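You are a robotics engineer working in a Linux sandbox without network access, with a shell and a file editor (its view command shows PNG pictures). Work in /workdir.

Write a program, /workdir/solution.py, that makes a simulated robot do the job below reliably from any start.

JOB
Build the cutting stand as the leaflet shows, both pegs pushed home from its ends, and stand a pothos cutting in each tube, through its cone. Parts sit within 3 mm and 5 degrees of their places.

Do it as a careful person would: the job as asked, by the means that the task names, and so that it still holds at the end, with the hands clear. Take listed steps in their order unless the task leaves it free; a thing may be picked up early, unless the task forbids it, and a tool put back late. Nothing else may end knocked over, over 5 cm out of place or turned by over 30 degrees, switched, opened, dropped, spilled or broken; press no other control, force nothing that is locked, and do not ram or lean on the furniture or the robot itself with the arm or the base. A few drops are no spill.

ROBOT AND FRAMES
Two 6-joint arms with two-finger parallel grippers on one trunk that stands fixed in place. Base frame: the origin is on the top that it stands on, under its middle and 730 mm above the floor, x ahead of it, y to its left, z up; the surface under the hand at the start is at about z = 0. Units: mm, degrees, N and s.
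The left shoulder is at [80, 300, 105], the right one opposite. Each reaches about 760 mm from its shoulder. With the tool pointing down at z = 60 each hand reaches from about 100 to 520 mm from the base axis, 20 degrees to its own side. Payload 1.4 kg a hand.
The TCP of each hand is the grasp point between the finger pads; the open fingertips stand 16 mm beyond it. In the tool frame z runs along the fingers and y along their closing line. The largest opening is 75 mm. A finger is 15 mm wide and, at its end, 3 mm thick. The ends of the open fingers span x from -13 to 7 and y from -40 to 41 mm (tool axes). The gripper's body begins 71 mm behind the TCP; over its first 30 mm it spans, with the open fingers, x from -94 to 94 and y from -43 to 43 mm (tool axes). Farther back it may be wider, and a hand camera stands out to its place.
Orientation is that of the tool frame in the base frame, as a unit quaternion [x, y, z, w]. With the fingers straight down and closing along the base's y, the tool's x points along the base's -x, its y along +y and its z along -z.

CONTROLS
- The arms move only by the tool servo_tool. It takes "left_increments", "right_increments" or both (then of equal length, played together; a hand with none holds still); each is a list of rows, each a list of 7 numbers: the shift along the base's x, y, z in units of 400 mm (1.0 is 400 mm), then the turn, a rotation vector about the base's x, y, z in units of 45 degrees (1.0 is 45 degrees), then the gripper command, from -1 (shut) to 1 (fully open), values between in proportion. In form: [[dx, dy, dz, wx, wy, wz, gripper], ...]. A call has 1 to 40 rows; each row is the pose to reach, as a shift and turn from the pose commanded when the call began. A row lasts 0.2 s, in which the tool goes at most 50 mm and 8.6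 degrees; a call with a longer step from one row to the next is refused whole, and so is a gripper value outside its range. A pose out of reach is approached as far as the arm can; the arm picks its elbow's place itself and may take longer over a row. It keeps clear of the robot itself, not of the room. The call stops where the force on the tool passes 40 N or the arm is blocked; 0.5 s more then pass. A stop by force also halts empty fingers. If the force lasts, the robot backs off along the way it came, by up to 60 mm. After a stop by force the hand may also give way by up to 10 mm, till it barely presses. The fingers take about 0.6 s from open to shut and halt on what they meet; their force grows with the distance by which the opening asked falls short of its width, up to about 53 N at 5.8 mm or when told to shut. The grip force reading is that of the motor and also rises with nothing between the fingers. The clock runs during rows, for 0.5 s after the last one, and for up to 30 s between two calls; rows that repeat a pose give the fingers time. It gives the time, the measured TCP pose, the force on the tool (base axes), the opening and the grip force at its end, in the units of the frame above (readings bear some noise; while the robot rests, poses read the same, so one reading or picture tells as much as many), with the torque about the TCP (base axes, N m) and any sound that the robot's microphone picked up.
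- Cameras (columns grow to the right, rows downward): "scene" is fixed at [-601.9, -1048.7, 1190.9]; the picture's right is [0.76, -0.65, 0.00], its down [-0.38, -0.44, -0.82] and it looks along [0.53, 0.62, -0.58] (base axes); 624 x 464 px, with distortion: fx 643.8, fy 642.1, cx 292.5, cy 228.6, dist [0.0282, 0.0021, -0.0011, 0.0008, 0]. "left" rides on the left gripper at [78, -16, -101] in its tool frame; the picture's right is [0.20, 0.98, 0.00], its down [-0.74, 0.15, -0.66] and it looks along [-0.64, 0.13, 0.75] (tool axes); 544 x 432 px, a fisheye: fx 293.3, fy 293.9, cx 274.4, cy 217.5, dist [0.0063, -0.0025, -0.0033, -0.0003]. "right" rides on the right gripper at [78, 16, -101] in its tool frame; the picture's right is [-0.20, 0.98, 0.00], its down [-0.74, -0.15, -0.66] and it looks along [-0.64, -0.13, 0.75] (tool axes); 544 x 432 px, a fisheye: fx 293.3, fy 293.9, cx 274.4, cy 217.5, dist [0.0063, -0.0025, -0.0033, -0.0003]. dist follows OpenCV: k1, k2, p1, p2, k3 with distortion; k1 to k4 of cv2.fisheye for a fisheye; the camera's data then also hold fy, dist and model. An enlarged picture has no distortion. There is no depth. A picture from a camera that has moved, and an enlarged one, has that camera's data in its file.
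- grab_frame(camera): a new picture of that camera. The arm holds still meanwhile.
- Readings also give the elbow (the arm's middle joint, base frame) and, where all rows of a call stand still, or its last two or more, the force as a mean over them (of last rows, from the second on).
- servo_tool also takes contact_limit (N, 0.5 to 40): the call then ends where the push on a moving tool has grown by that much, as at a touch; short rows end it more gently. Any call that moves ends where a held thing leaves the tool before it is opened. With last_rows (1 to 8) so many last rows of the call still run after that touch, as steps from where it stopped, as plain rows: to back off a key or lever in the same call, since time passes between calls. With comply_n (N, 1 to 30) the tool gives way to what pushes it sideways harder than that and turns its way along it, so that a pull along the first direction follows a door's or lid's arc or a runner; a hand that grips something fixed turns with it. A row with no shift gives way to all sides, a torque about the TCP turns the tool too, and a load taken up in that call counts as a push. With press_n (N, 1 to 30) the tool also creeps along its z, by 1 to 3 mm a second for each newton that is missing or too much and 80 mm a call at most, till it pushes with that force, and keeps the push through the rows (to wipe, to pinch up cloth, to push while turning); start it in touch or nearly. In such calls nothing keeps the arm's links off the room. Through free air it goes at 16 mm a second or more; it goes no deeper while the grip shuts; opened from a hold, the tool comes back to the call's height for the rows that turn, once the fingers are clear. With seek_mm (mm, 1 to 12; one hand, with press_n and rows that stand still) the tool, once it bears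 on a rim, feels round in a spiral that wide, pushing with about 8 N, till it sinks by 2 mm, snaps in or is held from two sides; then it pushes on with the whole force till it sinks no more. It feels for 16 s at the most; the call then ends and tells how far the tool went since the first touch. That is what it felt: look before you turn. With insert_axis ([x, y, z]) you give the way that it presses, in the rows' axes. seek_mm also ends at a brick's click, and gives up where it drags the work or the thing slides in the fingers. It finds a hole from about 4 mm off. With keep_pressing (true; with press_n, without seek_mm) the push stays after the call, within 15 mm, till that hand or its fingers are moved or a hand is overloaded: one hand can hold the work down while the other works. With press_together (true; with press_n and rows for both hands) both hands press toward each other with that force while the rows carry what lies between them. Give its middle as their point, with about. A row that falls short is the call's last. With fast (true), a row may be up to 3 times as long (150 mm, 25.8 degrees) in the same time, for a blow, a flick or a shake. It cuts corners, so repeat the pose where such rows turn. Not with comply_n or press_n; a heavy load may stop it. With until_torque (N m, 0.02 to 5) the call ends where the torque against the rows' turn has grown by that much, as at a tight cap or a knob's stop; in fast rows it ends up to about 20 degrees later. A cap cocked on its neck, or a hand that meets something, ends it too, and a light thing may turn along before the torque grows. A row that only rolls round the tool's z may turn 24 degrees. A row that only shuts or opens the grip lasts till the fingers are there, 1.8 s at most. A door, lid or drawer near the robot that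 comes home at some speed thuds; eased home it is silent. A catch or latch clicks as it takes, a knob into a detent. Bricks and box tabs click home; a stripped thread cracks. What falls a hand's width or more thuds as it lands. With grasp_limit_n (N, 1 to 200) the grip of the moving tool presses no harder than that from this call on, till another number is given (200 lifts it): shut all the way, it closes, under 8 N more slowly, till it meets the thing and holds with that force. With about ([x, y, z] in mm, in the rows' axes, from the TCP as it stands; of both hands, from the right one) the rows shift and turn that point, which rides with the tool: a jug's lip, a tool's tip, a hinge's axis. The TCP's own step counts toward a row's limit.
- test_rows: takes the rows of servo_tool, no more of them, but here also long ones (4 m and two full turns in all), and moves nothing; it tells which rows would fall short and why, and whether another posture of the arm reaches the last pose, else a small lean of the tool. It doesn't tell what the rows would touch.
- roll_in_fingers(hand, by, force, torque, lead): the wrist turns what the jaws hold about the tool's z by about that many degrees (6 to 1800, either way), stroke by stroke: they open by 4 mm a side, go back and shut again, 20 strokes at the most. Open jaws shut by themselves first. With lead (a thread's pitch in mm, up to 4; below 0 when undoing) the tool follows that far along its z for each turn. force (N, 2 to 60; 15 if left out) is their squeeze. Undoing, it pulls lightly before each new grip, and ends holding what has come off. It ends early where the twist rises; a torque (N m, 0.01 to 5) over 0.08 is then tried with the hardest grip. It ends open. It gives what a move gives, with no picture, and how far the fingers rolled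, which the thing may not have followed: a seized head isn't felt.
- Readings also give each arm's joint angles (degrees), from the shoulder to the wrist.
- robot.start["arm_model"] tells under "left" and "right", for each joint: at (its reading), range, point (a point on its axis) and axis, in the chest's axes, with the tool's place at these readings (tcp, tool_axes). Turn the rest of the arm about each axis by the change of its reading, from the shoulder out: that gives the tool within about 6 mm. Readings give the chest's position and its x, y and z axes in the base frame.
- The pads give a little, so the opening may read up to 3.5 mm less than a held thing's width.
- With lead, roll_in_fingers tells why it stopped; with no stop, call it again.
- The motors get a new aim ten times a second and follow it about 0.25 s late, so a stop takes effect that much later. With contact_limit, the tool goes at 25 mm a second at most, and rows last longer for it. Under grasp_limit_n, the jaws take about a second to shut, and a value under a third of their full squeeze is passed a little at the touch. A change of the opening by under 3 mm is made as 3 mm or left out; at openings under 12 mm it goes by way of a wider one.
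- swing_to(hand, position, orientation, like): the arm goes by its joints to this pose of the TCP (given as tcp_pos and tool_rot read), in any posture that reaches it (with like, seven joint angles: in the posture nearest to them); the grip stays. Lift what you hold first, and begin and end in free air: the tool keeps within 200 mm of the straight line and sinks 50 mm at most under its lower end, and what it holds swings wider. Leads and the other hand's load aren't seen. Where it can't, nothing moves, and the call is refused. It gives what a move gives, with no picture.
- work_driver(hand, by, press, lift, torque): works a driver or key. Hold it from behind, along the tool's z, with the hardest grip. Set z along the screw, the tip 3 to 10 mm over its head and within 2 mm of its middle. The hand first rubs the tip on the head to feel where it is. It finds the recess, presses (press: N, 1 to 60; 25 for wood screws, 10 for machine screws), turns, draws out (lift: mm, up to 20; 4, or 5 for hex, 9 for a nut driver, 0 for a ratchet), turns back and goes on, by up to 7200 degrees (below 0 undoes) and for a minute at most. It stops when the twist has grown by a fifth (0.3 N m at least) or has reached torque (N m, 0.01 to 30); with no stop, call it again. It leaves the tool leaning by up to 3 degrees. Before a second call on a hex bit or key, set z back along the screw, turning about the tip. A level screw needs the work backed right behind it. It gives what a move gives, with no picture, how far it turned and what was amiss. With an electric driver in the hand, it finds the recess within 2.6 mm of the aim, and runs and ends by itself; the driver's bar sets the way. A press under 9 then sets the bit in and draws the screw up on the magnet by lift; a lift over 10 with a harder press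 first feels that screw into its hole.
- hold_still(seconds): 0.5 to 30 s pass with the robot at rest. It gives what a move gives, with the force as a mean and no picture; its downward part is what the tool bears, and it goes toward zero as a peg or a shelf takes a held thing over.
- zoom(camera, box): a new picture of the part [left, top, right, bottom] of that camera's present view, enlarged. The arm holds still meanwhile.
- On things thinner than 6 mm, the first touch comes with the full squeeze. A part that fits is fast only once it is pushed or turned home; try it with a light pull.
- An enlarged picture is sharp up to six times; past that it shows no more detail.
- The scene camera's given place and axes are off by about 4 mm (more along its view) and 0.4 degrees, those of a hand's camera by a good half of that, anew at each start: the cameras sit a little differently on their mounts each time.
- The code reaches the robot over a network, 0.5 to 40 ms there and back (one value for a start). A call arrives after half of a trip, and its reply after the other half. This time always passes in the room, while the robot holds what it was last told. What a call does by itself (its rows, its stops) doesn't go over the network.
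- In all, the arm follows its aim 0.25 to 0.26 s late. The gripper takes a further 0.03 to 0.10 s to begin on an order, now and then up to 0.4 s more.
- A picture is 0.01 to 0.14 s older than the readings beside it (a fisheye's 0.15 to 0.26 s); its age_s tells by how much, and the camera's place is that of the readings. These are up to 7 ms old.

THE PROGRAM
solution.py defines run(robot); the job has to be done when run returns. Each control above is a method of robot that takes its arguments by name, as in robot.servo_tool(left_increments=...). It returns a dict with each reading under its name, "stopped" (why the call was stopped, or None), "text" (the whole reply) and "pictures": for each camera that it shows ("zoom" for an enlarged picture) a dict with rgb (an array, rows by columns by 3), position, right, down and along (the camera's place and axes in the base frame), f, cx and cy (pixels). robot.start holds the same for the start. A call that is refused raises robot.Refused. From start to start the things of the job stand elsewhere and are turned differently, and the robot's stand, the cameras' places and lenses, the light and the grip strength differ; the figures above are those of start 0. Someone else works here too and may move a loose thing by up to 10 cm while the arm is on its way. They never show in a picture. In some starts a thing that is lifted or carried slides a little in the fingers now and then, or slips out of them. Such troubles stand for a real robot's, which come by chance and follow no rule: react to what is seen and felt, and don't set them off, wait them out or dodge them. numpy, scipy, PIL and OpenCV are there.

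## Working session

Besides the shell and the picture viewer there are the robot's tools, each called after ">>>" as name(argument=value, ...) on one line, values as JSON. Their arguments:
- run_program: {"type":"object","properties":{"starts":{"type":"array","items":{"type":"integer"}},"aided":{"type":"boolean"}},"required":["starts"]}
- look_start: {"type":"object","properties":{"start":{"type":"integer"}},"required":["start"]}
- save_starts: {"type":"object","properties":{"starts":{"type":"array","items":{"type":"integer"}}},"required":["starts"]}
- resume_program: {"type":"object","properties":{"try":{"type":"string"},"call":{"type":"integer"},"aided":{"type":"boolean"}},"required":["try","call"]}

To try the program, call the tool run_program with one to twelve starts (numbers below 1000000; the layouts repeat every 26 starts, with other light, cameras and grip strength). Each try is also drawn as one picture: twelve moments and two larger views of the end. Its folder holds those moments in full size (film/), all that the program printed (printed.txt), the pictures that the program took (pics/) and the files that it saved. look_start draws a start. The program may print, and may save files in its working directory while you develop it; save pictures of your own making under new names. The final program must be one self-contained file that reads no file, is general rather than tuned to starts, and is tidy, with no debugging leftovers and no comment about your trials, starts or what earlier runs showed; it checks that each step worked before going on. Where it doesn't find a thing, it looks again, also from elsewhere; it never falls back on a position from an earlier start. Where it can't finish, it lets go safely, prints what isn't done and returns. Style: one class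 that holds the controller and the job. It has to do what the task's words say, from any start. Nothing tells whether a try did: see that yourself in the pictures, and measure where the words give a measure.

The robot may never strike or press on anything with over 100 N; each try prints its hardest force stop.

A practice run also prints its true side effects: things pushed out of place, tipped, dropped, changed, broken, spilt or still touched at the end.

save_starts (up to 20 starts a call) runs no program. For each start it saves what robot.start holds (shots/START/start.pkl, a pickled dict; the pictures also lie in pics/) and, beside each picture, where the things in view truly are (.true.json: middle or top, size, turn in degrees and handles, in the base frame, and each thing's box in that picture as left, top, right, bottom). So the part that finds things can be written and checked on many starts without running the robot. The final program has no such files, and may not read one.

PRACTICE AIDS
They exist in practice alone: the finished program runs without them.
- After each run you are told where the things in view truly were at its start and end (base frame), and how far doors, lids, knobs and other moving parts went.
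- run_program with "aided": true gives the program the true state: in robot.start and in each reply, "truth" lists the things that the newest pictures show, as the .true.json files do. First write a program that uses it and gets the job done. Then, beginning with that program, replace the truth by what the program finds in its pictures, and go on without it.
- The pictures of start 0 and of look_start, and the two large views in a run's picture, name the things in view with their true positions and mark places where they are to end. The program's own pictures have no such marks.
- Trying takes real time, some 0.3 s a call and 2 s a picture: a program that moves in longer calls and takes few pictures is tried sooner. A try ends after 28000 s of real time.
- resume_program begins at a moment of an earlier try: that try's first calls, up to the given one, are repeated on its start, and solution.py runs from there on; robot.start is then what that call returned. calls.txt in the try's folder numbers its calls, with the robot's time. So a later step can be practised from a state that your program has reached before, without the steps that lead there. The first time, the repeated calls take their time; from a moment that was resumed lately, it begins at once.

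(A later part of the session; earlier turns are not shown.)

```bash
        """For each posture, the least gap between the arm with its load and the table, the obstacles or itself."""
        arm = self.arms[hand]
        links = frames(arm.foot, a)
        tip = hand_balls(hand, arm.opening if opening is None else opening)
        tip = tip if load is None else np.vstack([tip, load])
        bodies = LINK_BALLS[1:] + [tip]
        points = np.concatenate([apply(T, b[:, :3]) for T, b in zip(links[1:], bodies)], 1)
        radii = np.concatenate([b[:, 3] for b in bodies])
        gaps = np.minimum(points[..., 2] - radii, far)
        for T, link in zip(links[:3], LINKS):
            local = apply(inverse(T) @ links[-1], tip[:, :3]).reshape(-1, 3)
            gap = np.min([distance(s, local) for s in link], 0).reshape(len(a), -1) - tip[:, 3] - 6
            gaps[:, -len(tip):] = np.minimum(gaps[:, -len(tip):], gap)
        gaps, points, radii = gaps.ravel(), points.reshape(-1, 3), np.tile(radii, len(a))
        x, y, z = np.ascontiguousarray(points.T)
        reach = radii + far
        for s in obstacles:
            (cx, cy, cz), (ex, ey, ez) = s.T[:3, 3], abs(s.T[:3, :3]) @ s.half
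            i = np.flatnonzero(abs(y - cy) < ey + reach)
            i = i[(abs(z[i] - cz) < ez + reach[i]) & (abs(x[i] - cx) < ex + reach[i])]
            if len(i):
                gaps[i] = np.minimum(gaps[i], distance(s, points[i]) - radii[i])
        return gaps.reshape(len(a), -1).min(1)

    def travel_of(self, hand, a):
        """The length of each step of a chain of postures, at the part of the hand that goes farthest."""
        marks = apply(self.tool(hand, a), [(0, 0, 16), (90, 0, -105), (-95, 0, -170)])
        return norm(np.diff(marks, axis=0)).max(1)

    def between(self, hand, a, b, step=14):
        length = self.travel_of(hand, np.linspace(a, b, 6)).sum()
        return np.linspace(a, b, int(length / step) + 2)

    def find_way(self, hand, goal):
        """Postures to pass on the way to the goal, clear of everything known; None if there is no way."""
        arm, start = self.arms[hand], self.joints(hand)
        obstacles = self.obstacles(hand)
        load = self.load_balls(arm.held.kind, arm.grip) if arm.held else None
        ends = self.clearance(hand, np.array([start, goal]), obstacles, load=load)

        def free(route, margin):
            a = np.vstack([self.between(hand, p, q) for p, q in zip(route, route[1:])])
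            gone = np.r_[0, np.cumsum(self.travel_of(hand, a))]
            need = np.minimum(margin, np.minimum(ends[0] - 1 + 0.15 * gone, ends[1] - 1 + 0.15 * (gone[-1] - gone)))
            return all((self.clearance(hand, a[k::3], obstacles, load=load) >= need[k::3]).all() for k in range(min(3, len(a))))

        def drawn_in(a, share):
            return a + share * (np.array([a[0], -15, 68, 68, 0, a[5]]) - a)

        for margin in (25, 12):
            routes = [[start, goal]]
            routes += [[start, drawn_in((start + goal) / 2, s), goal] for s in (0.3, 0.6, 1)]
            routes += [[start, drawn_in(start, s), drawn_in(goal, t), goal] for s, t in ((0.3, 0.3), (0.6, 0.6), (1, 0.4), (0.4, 1), (1, 1))]
            for _ in range(25):
                vias = [drawn_in(a, self.rng.uniform(0.2, 1)) + self.rng.normal(size=6) * (12, 10, 10, 15, 20, 30) for a in (start, goal)]
                routes.append([start] + [np.clip(v, LOW + (8, 8, 35, 8, 8, 8), HIGH - 8) for v in vias] + [goal])
            for route in routes:
                if free(route, margin):
                    return route
        return None

    # ------------------------------------------------------------ moving

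    def command(self, hand, aims, touching=False, **options):
        """Sends one call. The aims are motor angles; arm.spring is how far the last aim leads the motors."""
        arm = self.arms[hand]
        before, start = arm.read, arm.read + arm.spring
        poses = frames(arm.nominal, np.vstack([start, aims]))[-1]
        rows = np.c_[(poses[1:, :3, 3] - poses[0, :3, 3]) / 400, untwist(poses[1:] @ inverse(poses[0]))[:, 3:] / 45,
                     np.full(len(aims), 2 * arm.asked / FULL_OPENING - 1)]
        self.take_reply(self.robot.servo_tool(**{hand + '_increments': rows.tolist()}, **options))
        arm.spring = aims[-1] - arm.read
        if not touching:
            went = abs(arm.read - before) > 0.2
            bound = np.where(went & (abs(arm.spring) > 0.6 * arm.friction), 1.0, 1.6) * arm.friction
            arm.spring = np.clip(arm.spring, -bound, bound)

    def take_reply(self, reply):
        self.reply = reply
        for hand, arm in self.arms.items():
            before, arm.read = arm.read, self.read_joints(hand)
            arm.play = np.clip(arm.play - (arm.read[0] - before[0]) / arm.errors[PLAY], -1, 1)
            arm.opening = reply[hand + '_grip_width']

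    def motor_angles(self, hand, a):
        return a - joint_errors(self.arms[hand].errors, a, self.payload(hand))

    def follow(self, hand, postures, speed=190.0):
        """Goes through a chain of postures in free air, easing in and out, with the aims ahead by the friction."""
        arm = self.arms[hand]
        postures = np.vstack([self.joints(hand), postures])
        turns = norm(untwist(inverse(self.tool(hand, postures[:-1])) @ self.tool(hand, postures[1:]))[:, 3:])
        clock = np.r_[0, np.cumsum(np.maximum(self.travel_of(hand, postures) / speed, turns / 26) + 1e-6)]
        count = int(clock[-1] / 0.2) + 3
        pace = np.minimum(np.minimum(np.arange(1, count + 1), np.arange(count, 0, -1)), 3)
        times = np.r_[0, np.cumsum(pace)] / pace.sum() * clock[-1]
        a = self.motor_angles(hand, np.array([np.interp(times, clock, column) for column in postures.T]).T)
        lead, aims = arm.spring, []
        for last, now in zip(a, a[1:]):
            lead = np.clip(lead + 3 * (now - last), -arm.friction, arm.friction)
            aims.append(np.clip(now + lead, LOW + 0.5, HIGH - 0.5))
        for k in range(0, count, 40):
            self.command(hand, np.array(aims[k:k + 40]))
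            if self.reply['stopped']:
                return False
        return True

    def go(self, hand, goal):
        route = self.find_way(hand, goal)
        if route is None:
            return False
        legs = [self.between(hand, p, q)[1:] for p, q in zip(route, route[1:])]
        return self.follow(hand, np.vstack(legs))

    def rising(self, hand, a, height):
        """Postures that take the TCP straight up, the hand leaning outward only as far as the joints ask."""
        T, out, lean = self.tool(hand, a), [a], 0.0
        sideways = turn('z', a[0])
        for z in np.arange(10, height + 9.9, 10):
            leans = lean + np.arange(0, 9)
            poses = shift(*T[:3, 3]) @ shift(z=z) @ sideways @ turn('y', -leans) @ inverse(sideways) @ shift(*-T[:3, 3]) @ T
            options = self.solve(hand, poses)
            fine = np.flatnonzero(self.slack(hand, options) >= min(5, self.slack(hand, a) - 0.5))
            if not len(fine):
                break
            lean = leans[fine[0]]
            out.append(options[fine[0]])
        return np.array(out)

    def park(self, hand):
        return self.go(hand, np.array([25.0 * SIDE[hand], -25, 78, 72, 0, 0]))

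    # ------------------------------------------------------------ looking

    def look(self, camera, points=None, pad=10, frame=None):
        """An enlarged picture that holds the points."""
        lens = self.lenses[camera]
        size = np.array(lens['rgb'].shape[1::-1])
        if frame is None:
            uv = lens_pixels(lens, apply(inverse(self.scene_pose if camera == 'scene' else self.camera(camera)), points))
            low, high = np.clip(uv.min(0) - pad, 0, size - 60), np.clip(uv.max(0) + pad, 60, size)
            grow = np.maximum(90 - (high - low), 0) / 2
            frame = np.r_[np.maximum(low - grow, 0), np.minimum(high + grow, size)]
        reply = self.robot.zoom(camera=camera, box=[int(v) for v in frame])
        blockers = [s for hand in SIDE for s in moved(self.arm_solids(hand, hand != camera), np.eye(4), 1 if hand == camera else 5)]
        return make_view(reply['pictures']['zoom'], self.scene_pose if camera == 'scene' else self.camera(camera), blockers + POLE)

    def in_sight(self, hand, a, points, blockers=()):
        """For each posture, which of the points the hand's camera would see."""
        arm, lens = self.arms[hand], self.lenses[hand]
        tool, C = self.tool(hand, a), self.camera(hand, a)
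        uv = lens_pixels(lens, apply(inverse(C), points))
        seen = (uv > 15).all(-1) & (uv < np.array(lens['rgb'].shape[1::-1]) - 15).all(-1)
        local = apply(inverse(tool), points).reshape(-1, 3)
        seen &= ~hidden(arm.mount[:3, 3], local, hand_solids(hand, arm.opening, False)).reshape(seen.shape)
        for k in np.flatnonzero(seen.any(1)) if blockers else ():
            seen[k] &= ~hidden(C[k, :3, 3], points, blockers)
        return seen

    # ------------------------------------------------------------ calibration

    def board_in_camera(self, hand, errors, read, play, board):
        arm = self.arms[hand]
        a = read + joint_errors(errors, read) + np.eye(6)[0] * play[..., None] * errors[PLAY]
        return inverse(frames(arm.nominal @ twist(errors[FOOT]), a)[-1] @ arm.mount @ twist(errors[MOUNT])) @ board

    def calibration_postures(self, hand, board, count):
        """Postures with the board in sight that together tell the most about the arm's errors."""
        arm = self.arms[hand]
        toward = np.degrees(np.arctan2(*(board - arm.nominal)[1::-1, 3]))
        a = self.rng.uniform((toward - 65, -35, 30, -30, -70, -105), (toward + 65, 65, 135, 80, 70, 105), (6000, 6))
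        a = a[(self.tool(hand, a)[:, 2, 3] > 140) & (self.tool(hand, a)[:, 0, 3] > 60)]
        marks = apply(board, grid(span(200, 100), (-48, 48), (24,)))
        a = a[self.in_sight(hand, a, marks).mean(1) > 0.75][:400]
        a = a[self.clearance(hand, a, self.obstacles(hand)) > 30]
        seen = self.board_in_camera(hand, arm.errors, a, np.zeros(len(a)), board)
        J = np.stack([untwist(inverse(seen) @ self.board_in_camera(hand, arm.errors + d, a, np.zeros(len(a)), board))
                      for d in np.diag(ERROR_SPREAD) * 0.01], -1) * 100
        J /= np.array([0.4, 0.4, 0.6, 0.3, 0.1, 0.1])[:, None] * (0.3 + norm(seen[:, :3, 3]) / 400)[:, None, None]
        chosen, known = [], np.eye(len(ERROR_SPREAD))
        for _ in range(min(count, len(a))):
            gain = np.linalg.slogdet(np.eye(6) + J @ np.linalg.inv(known) @ np.swapaxes(J, 1, 2))[1]
            gain[chosen] = -9
            chosen.append(gain.argmax())
            known = known + J[chosen[-1]].T @ J[chosen[-1]]
        return list(a[chosen])

    def sight_board(self, hand, board, doubt):
        """Measures the board from where the hand's camera is, whose aim may be off by doubt degrees."""
        arm, form = self.arms[hand], SHAPES['board']
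        view = self.look(hand, apply(board, corners(form.solids)), 10 + 4 * doubt)
        turns = grid(*[span(doubt, max(doubt / 8, 0.5))] * 3)
        poses = view.C @ twist(np.c_[0 * turns, turns]) @ inverse(view.C) @ board
        found = best_fit([view], form, poses, match(view, form, board, poses, 6), (9, 9, 9, 3, 3, 3))
        if found.share < 0.7 or found.count < 80:
            return None
        doubts = np.linalg.inv(found.information / 0.5 ** 2 + 1e-4 * np.eye(6)) + np.diag([0.2, 0.2, 0.2, 0.25, 0.04, 0.04]) ** 2
        return Record(hand=hand, read=arm.read, play=arm.play, seen=inverse(view.C) @ found.T,
                      weight=np.linalg.cholesky(np.linalg.inv(doubts)).T)

    def adjust(self, sightings, guess):
        """Finds both arms' errors and the board's place from all sightings of the board."""
        n = len(ERROR_MEAN)
        spread = np.r_[ERROR_SPREAD, ERROR_SPREAD, 12, 12, 2]
        mean = np.r_[ERROR_MEAN, ERROR_MEAN, guess[:2, 3], yaw_of(guess)]
        groups = [(k, hand, {key: np.array([getattr(s, key) for s in sightings if s.hand == hand]) for key in ('read', 'play', 'seen', 'weight')})
                  for k, hand in enumerate(SIDE) if any(s.hand == hand for s in sightings)]

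        def misses(x):
            return np.concatenate([(g['weight'] @ untwist(inverse(g['seen']) @ self.board_in_camera(
                hand, x[k * n:k * n + n], g['read'], g['play'], flat(*x[-3:])))[..., None])[..., 0] for k, hand, g in groups])

        x = mean.copy()
        for scale in (100, 12, 5, 4):
            miss = misses(x)
            J = np.stack([(misses(x + d) - miss).ravel() for d in np.diag(spread) * 0.01], -1) * 100
            weight = np.repeat(1 / (1 + (norm(miss) / scale) ** 2), 6)
            x += spread * np.linalg.solve(J.T @ (J * weight[:, None]) + np.eye(len(x)), -J.T @ (weight * miss.ravel()) - (x - mean) / spread)
        for k, arm in enumerate(self.arms.values()):
            arm.errors = x[k * n:k * n + n]
            arm.foot = arm.nominal @ twist(arm.errors[FOOT])
        return flat(*x[-3:]), norm(misses(x))

    def calibrate(self, guess):
        sightings, board = [], guess
        for hand in SIDE:
            postures, mine = self.calibration_postures(hand, board, 12), 0
            while postures:
                here = self.joints(hand)
                if not self.go(hand, postures.pop(int(np.argmin([abs(a - here).max() for a in postures])))):
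                    continue
                self.take_reply(self.robot.hold_still(seconds=0.5))
                sighting = self.sight_board(hand, board, 7 if mine < 3 else 3)
                if sighting:
                    sightings.append(sighting)
                    mine += 1
                    if mine in (3, 6):
                        board, _ = self.adjust(sightings, guess)
            if mine < 5:
                raise Unfinished(f'the {hand} camera could not find the base board')
            self.park(hand)
        self.sightings = sightings
        return self.adjust(sightings, guess)

    def raise_hands(self):
        for hand in SIDE:
            self.follow(hand, self.rising(hand, self.joints(hand), 130)[1:], 100)
        for hand in SIDE:
            self.park(hand)
E
cat > dev_collect.py <<'E'

import pickle, time, json, os
def run(robot):
    b=Builder(robot);t0=time.time();c0=time.process_time();log=open('log.txt','w')
    th={t['name']:t for t in robot.start['truth']};t=th['walnut base board'];B=flat(*t['centre'][:2],t['yaw'])
    views=[]
    def keep(tag,v): views.append((tag,{k:x for k,x in v.__dict__.items() if k!='image'}))
    b.raise_hands()
    keep('scene',b.look('scene',frame=[0,0,624,464]))
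    for y in(-550,-180,180,550):
        for x in(220,560): keep('scene',b.look('scene',grid((x-190,x+190),(y-210,y+210),(0,100)),0))
    board,miss=b.calibrate(B)
    print(time.time()-t0,time.process_time()-c0,board[:2,3],yaw_of(board),t['centre'],t['yaw'],miss.round(1),file=log)
    for h in SIDE:
        print(h,b.arms[h].errors.round(2).tolist(),file=log)
        for a0 in(-100,-65,-30,5,40,75,110):
            if b.go(h,np.array([a0*SIDE[h],-12,88,80,0,0.])):
                b.take_reply(robot.hold_still(seconds=0.5));keep(h,b.look(h,frame=[90,0,454,220]))
        for a0 in(50,25,0,-25,-50):
            if b.go(h,np.array([a0*SIDE[h],22,42,78,0,0.])):
                b.take_reply(robot.hold_still(seconds=0.5));keep(h,b.look(h,frame=[90,0,454,220]))
        b.park(h)
    print(time.time()-t0,time.process_time()-c0,file=log)
    pickle.dump(dict(views=views,board=board,arms=b.arms,sightings=b.sightings,truth=robot.start['truth']),open('data.pkl','wb'))
E
cat > mk.sh <<'E'
#!/bin/bash
cd /workdir; { echo "import os; os.environ['OMP_NUM_THREADS']=os.environ['OPENBLAS_NUM_THREADS']='1'"; cat core.py "$@"; } > solution.py; python3 -m py_compile solution.py
E
chmod +x mk.sh; ./mk.sh dev_collect.py; cat > tmp/t.py <<'E'
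import sys,pickle,time;sys.path.insert(0,'/workdir')
from core import *
np.set_printoptions(precision=1,suppress=True,linewidth=150)
class R: start=pickle.load(open('shots/3/start.pkl','rb'))
b=Builder(R);t=time.time()
for h in SIDE:
    r=b.rising(h,b.joints(h),130);print(r[-1],len(r),b.clearance(h,r,b.obstacles(h)));b.arms[h].read=np.array([25.0 * SIDE[h], -25, 78, 72, 0, 0])
for h in SIDE:
    P=np.array(b.calibration_postures(h,flat(425,-265,-89),12));print(P,time.time()-t)
    print([len(b.find_way(h,p) or []) for p in P],time.time()-t)
    A=np.array([[a0*SIDE[h],-12,88,80,0,0.] for a0 in(-100,-65,-30,5,40,75,110)]+[[a0*SIDE[h],22,42,78,0,0.] for a0 in(50,25,0,-25,-50)]);print(b.clearance(h,A,b.obstacles(h)),b.camera(h,A)[[3,9],:3,3])
print(len(hand_balls('left',75)),[len(x) for x in LINK_BALLS])
E
python3 tmp/t.py
```

```text
[-0.5  9.1 65.8 82.1  0.4 -0.6] 14 [-7.2 -1.9 -1.9 -2.  -2.  -2.  -2.  -2.1 -2.1 -2.1 -2.1 -2.1 -2.2 -2.2]
[-55.7 -10.7  86.6  82.4   0.9 -55.3] 14 [-5.9 -4.4 -3.3 -2.4 -1.9 -2.1 -1.9 -1.8 -2.1 -1.9 -1.8 -2.1 -2.1 -2. ]
[] 0.1108555793762207
[] 0.11089229583740234
[-23.6  -3.   -3.   -3.   -3.   -3.   -3.   -3.9  -3.9  -3.9  -3.9  -3.9] [[193.9 295.1 302.8]
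 [362.1 283.5 325.1]]
[] 0.20090222358703613
[] 0.20095491409301758
[-23.6  -3.   -3.   -3.   -3.   -3.   -3.   -3.9  -3.9  -3.9  -3.9  -3.9] [[ 195.  -295.3  302.5]
 [ 363.3 -283.5  325.1]]
259 [16, 16, 10, 8]
```

```bash
cd /workdir; ls; wc -l core.py; cat mk.sh
```

```text
__pycache__
core.py
dev_collect.py
lib.py
mk.sh
pics
runs
shots
solution.py
start0
tmp
vis.py
758 core.py
#!/bin/bash
cd /workdir; { echo "import os; os.environ['OMP_NUM_THREADS']=os.environ['OPENBLAS_NUM_THREADS']='1'"; cat core.py "$@"; } > solution.py; python3 -m py_compile solution.py
```

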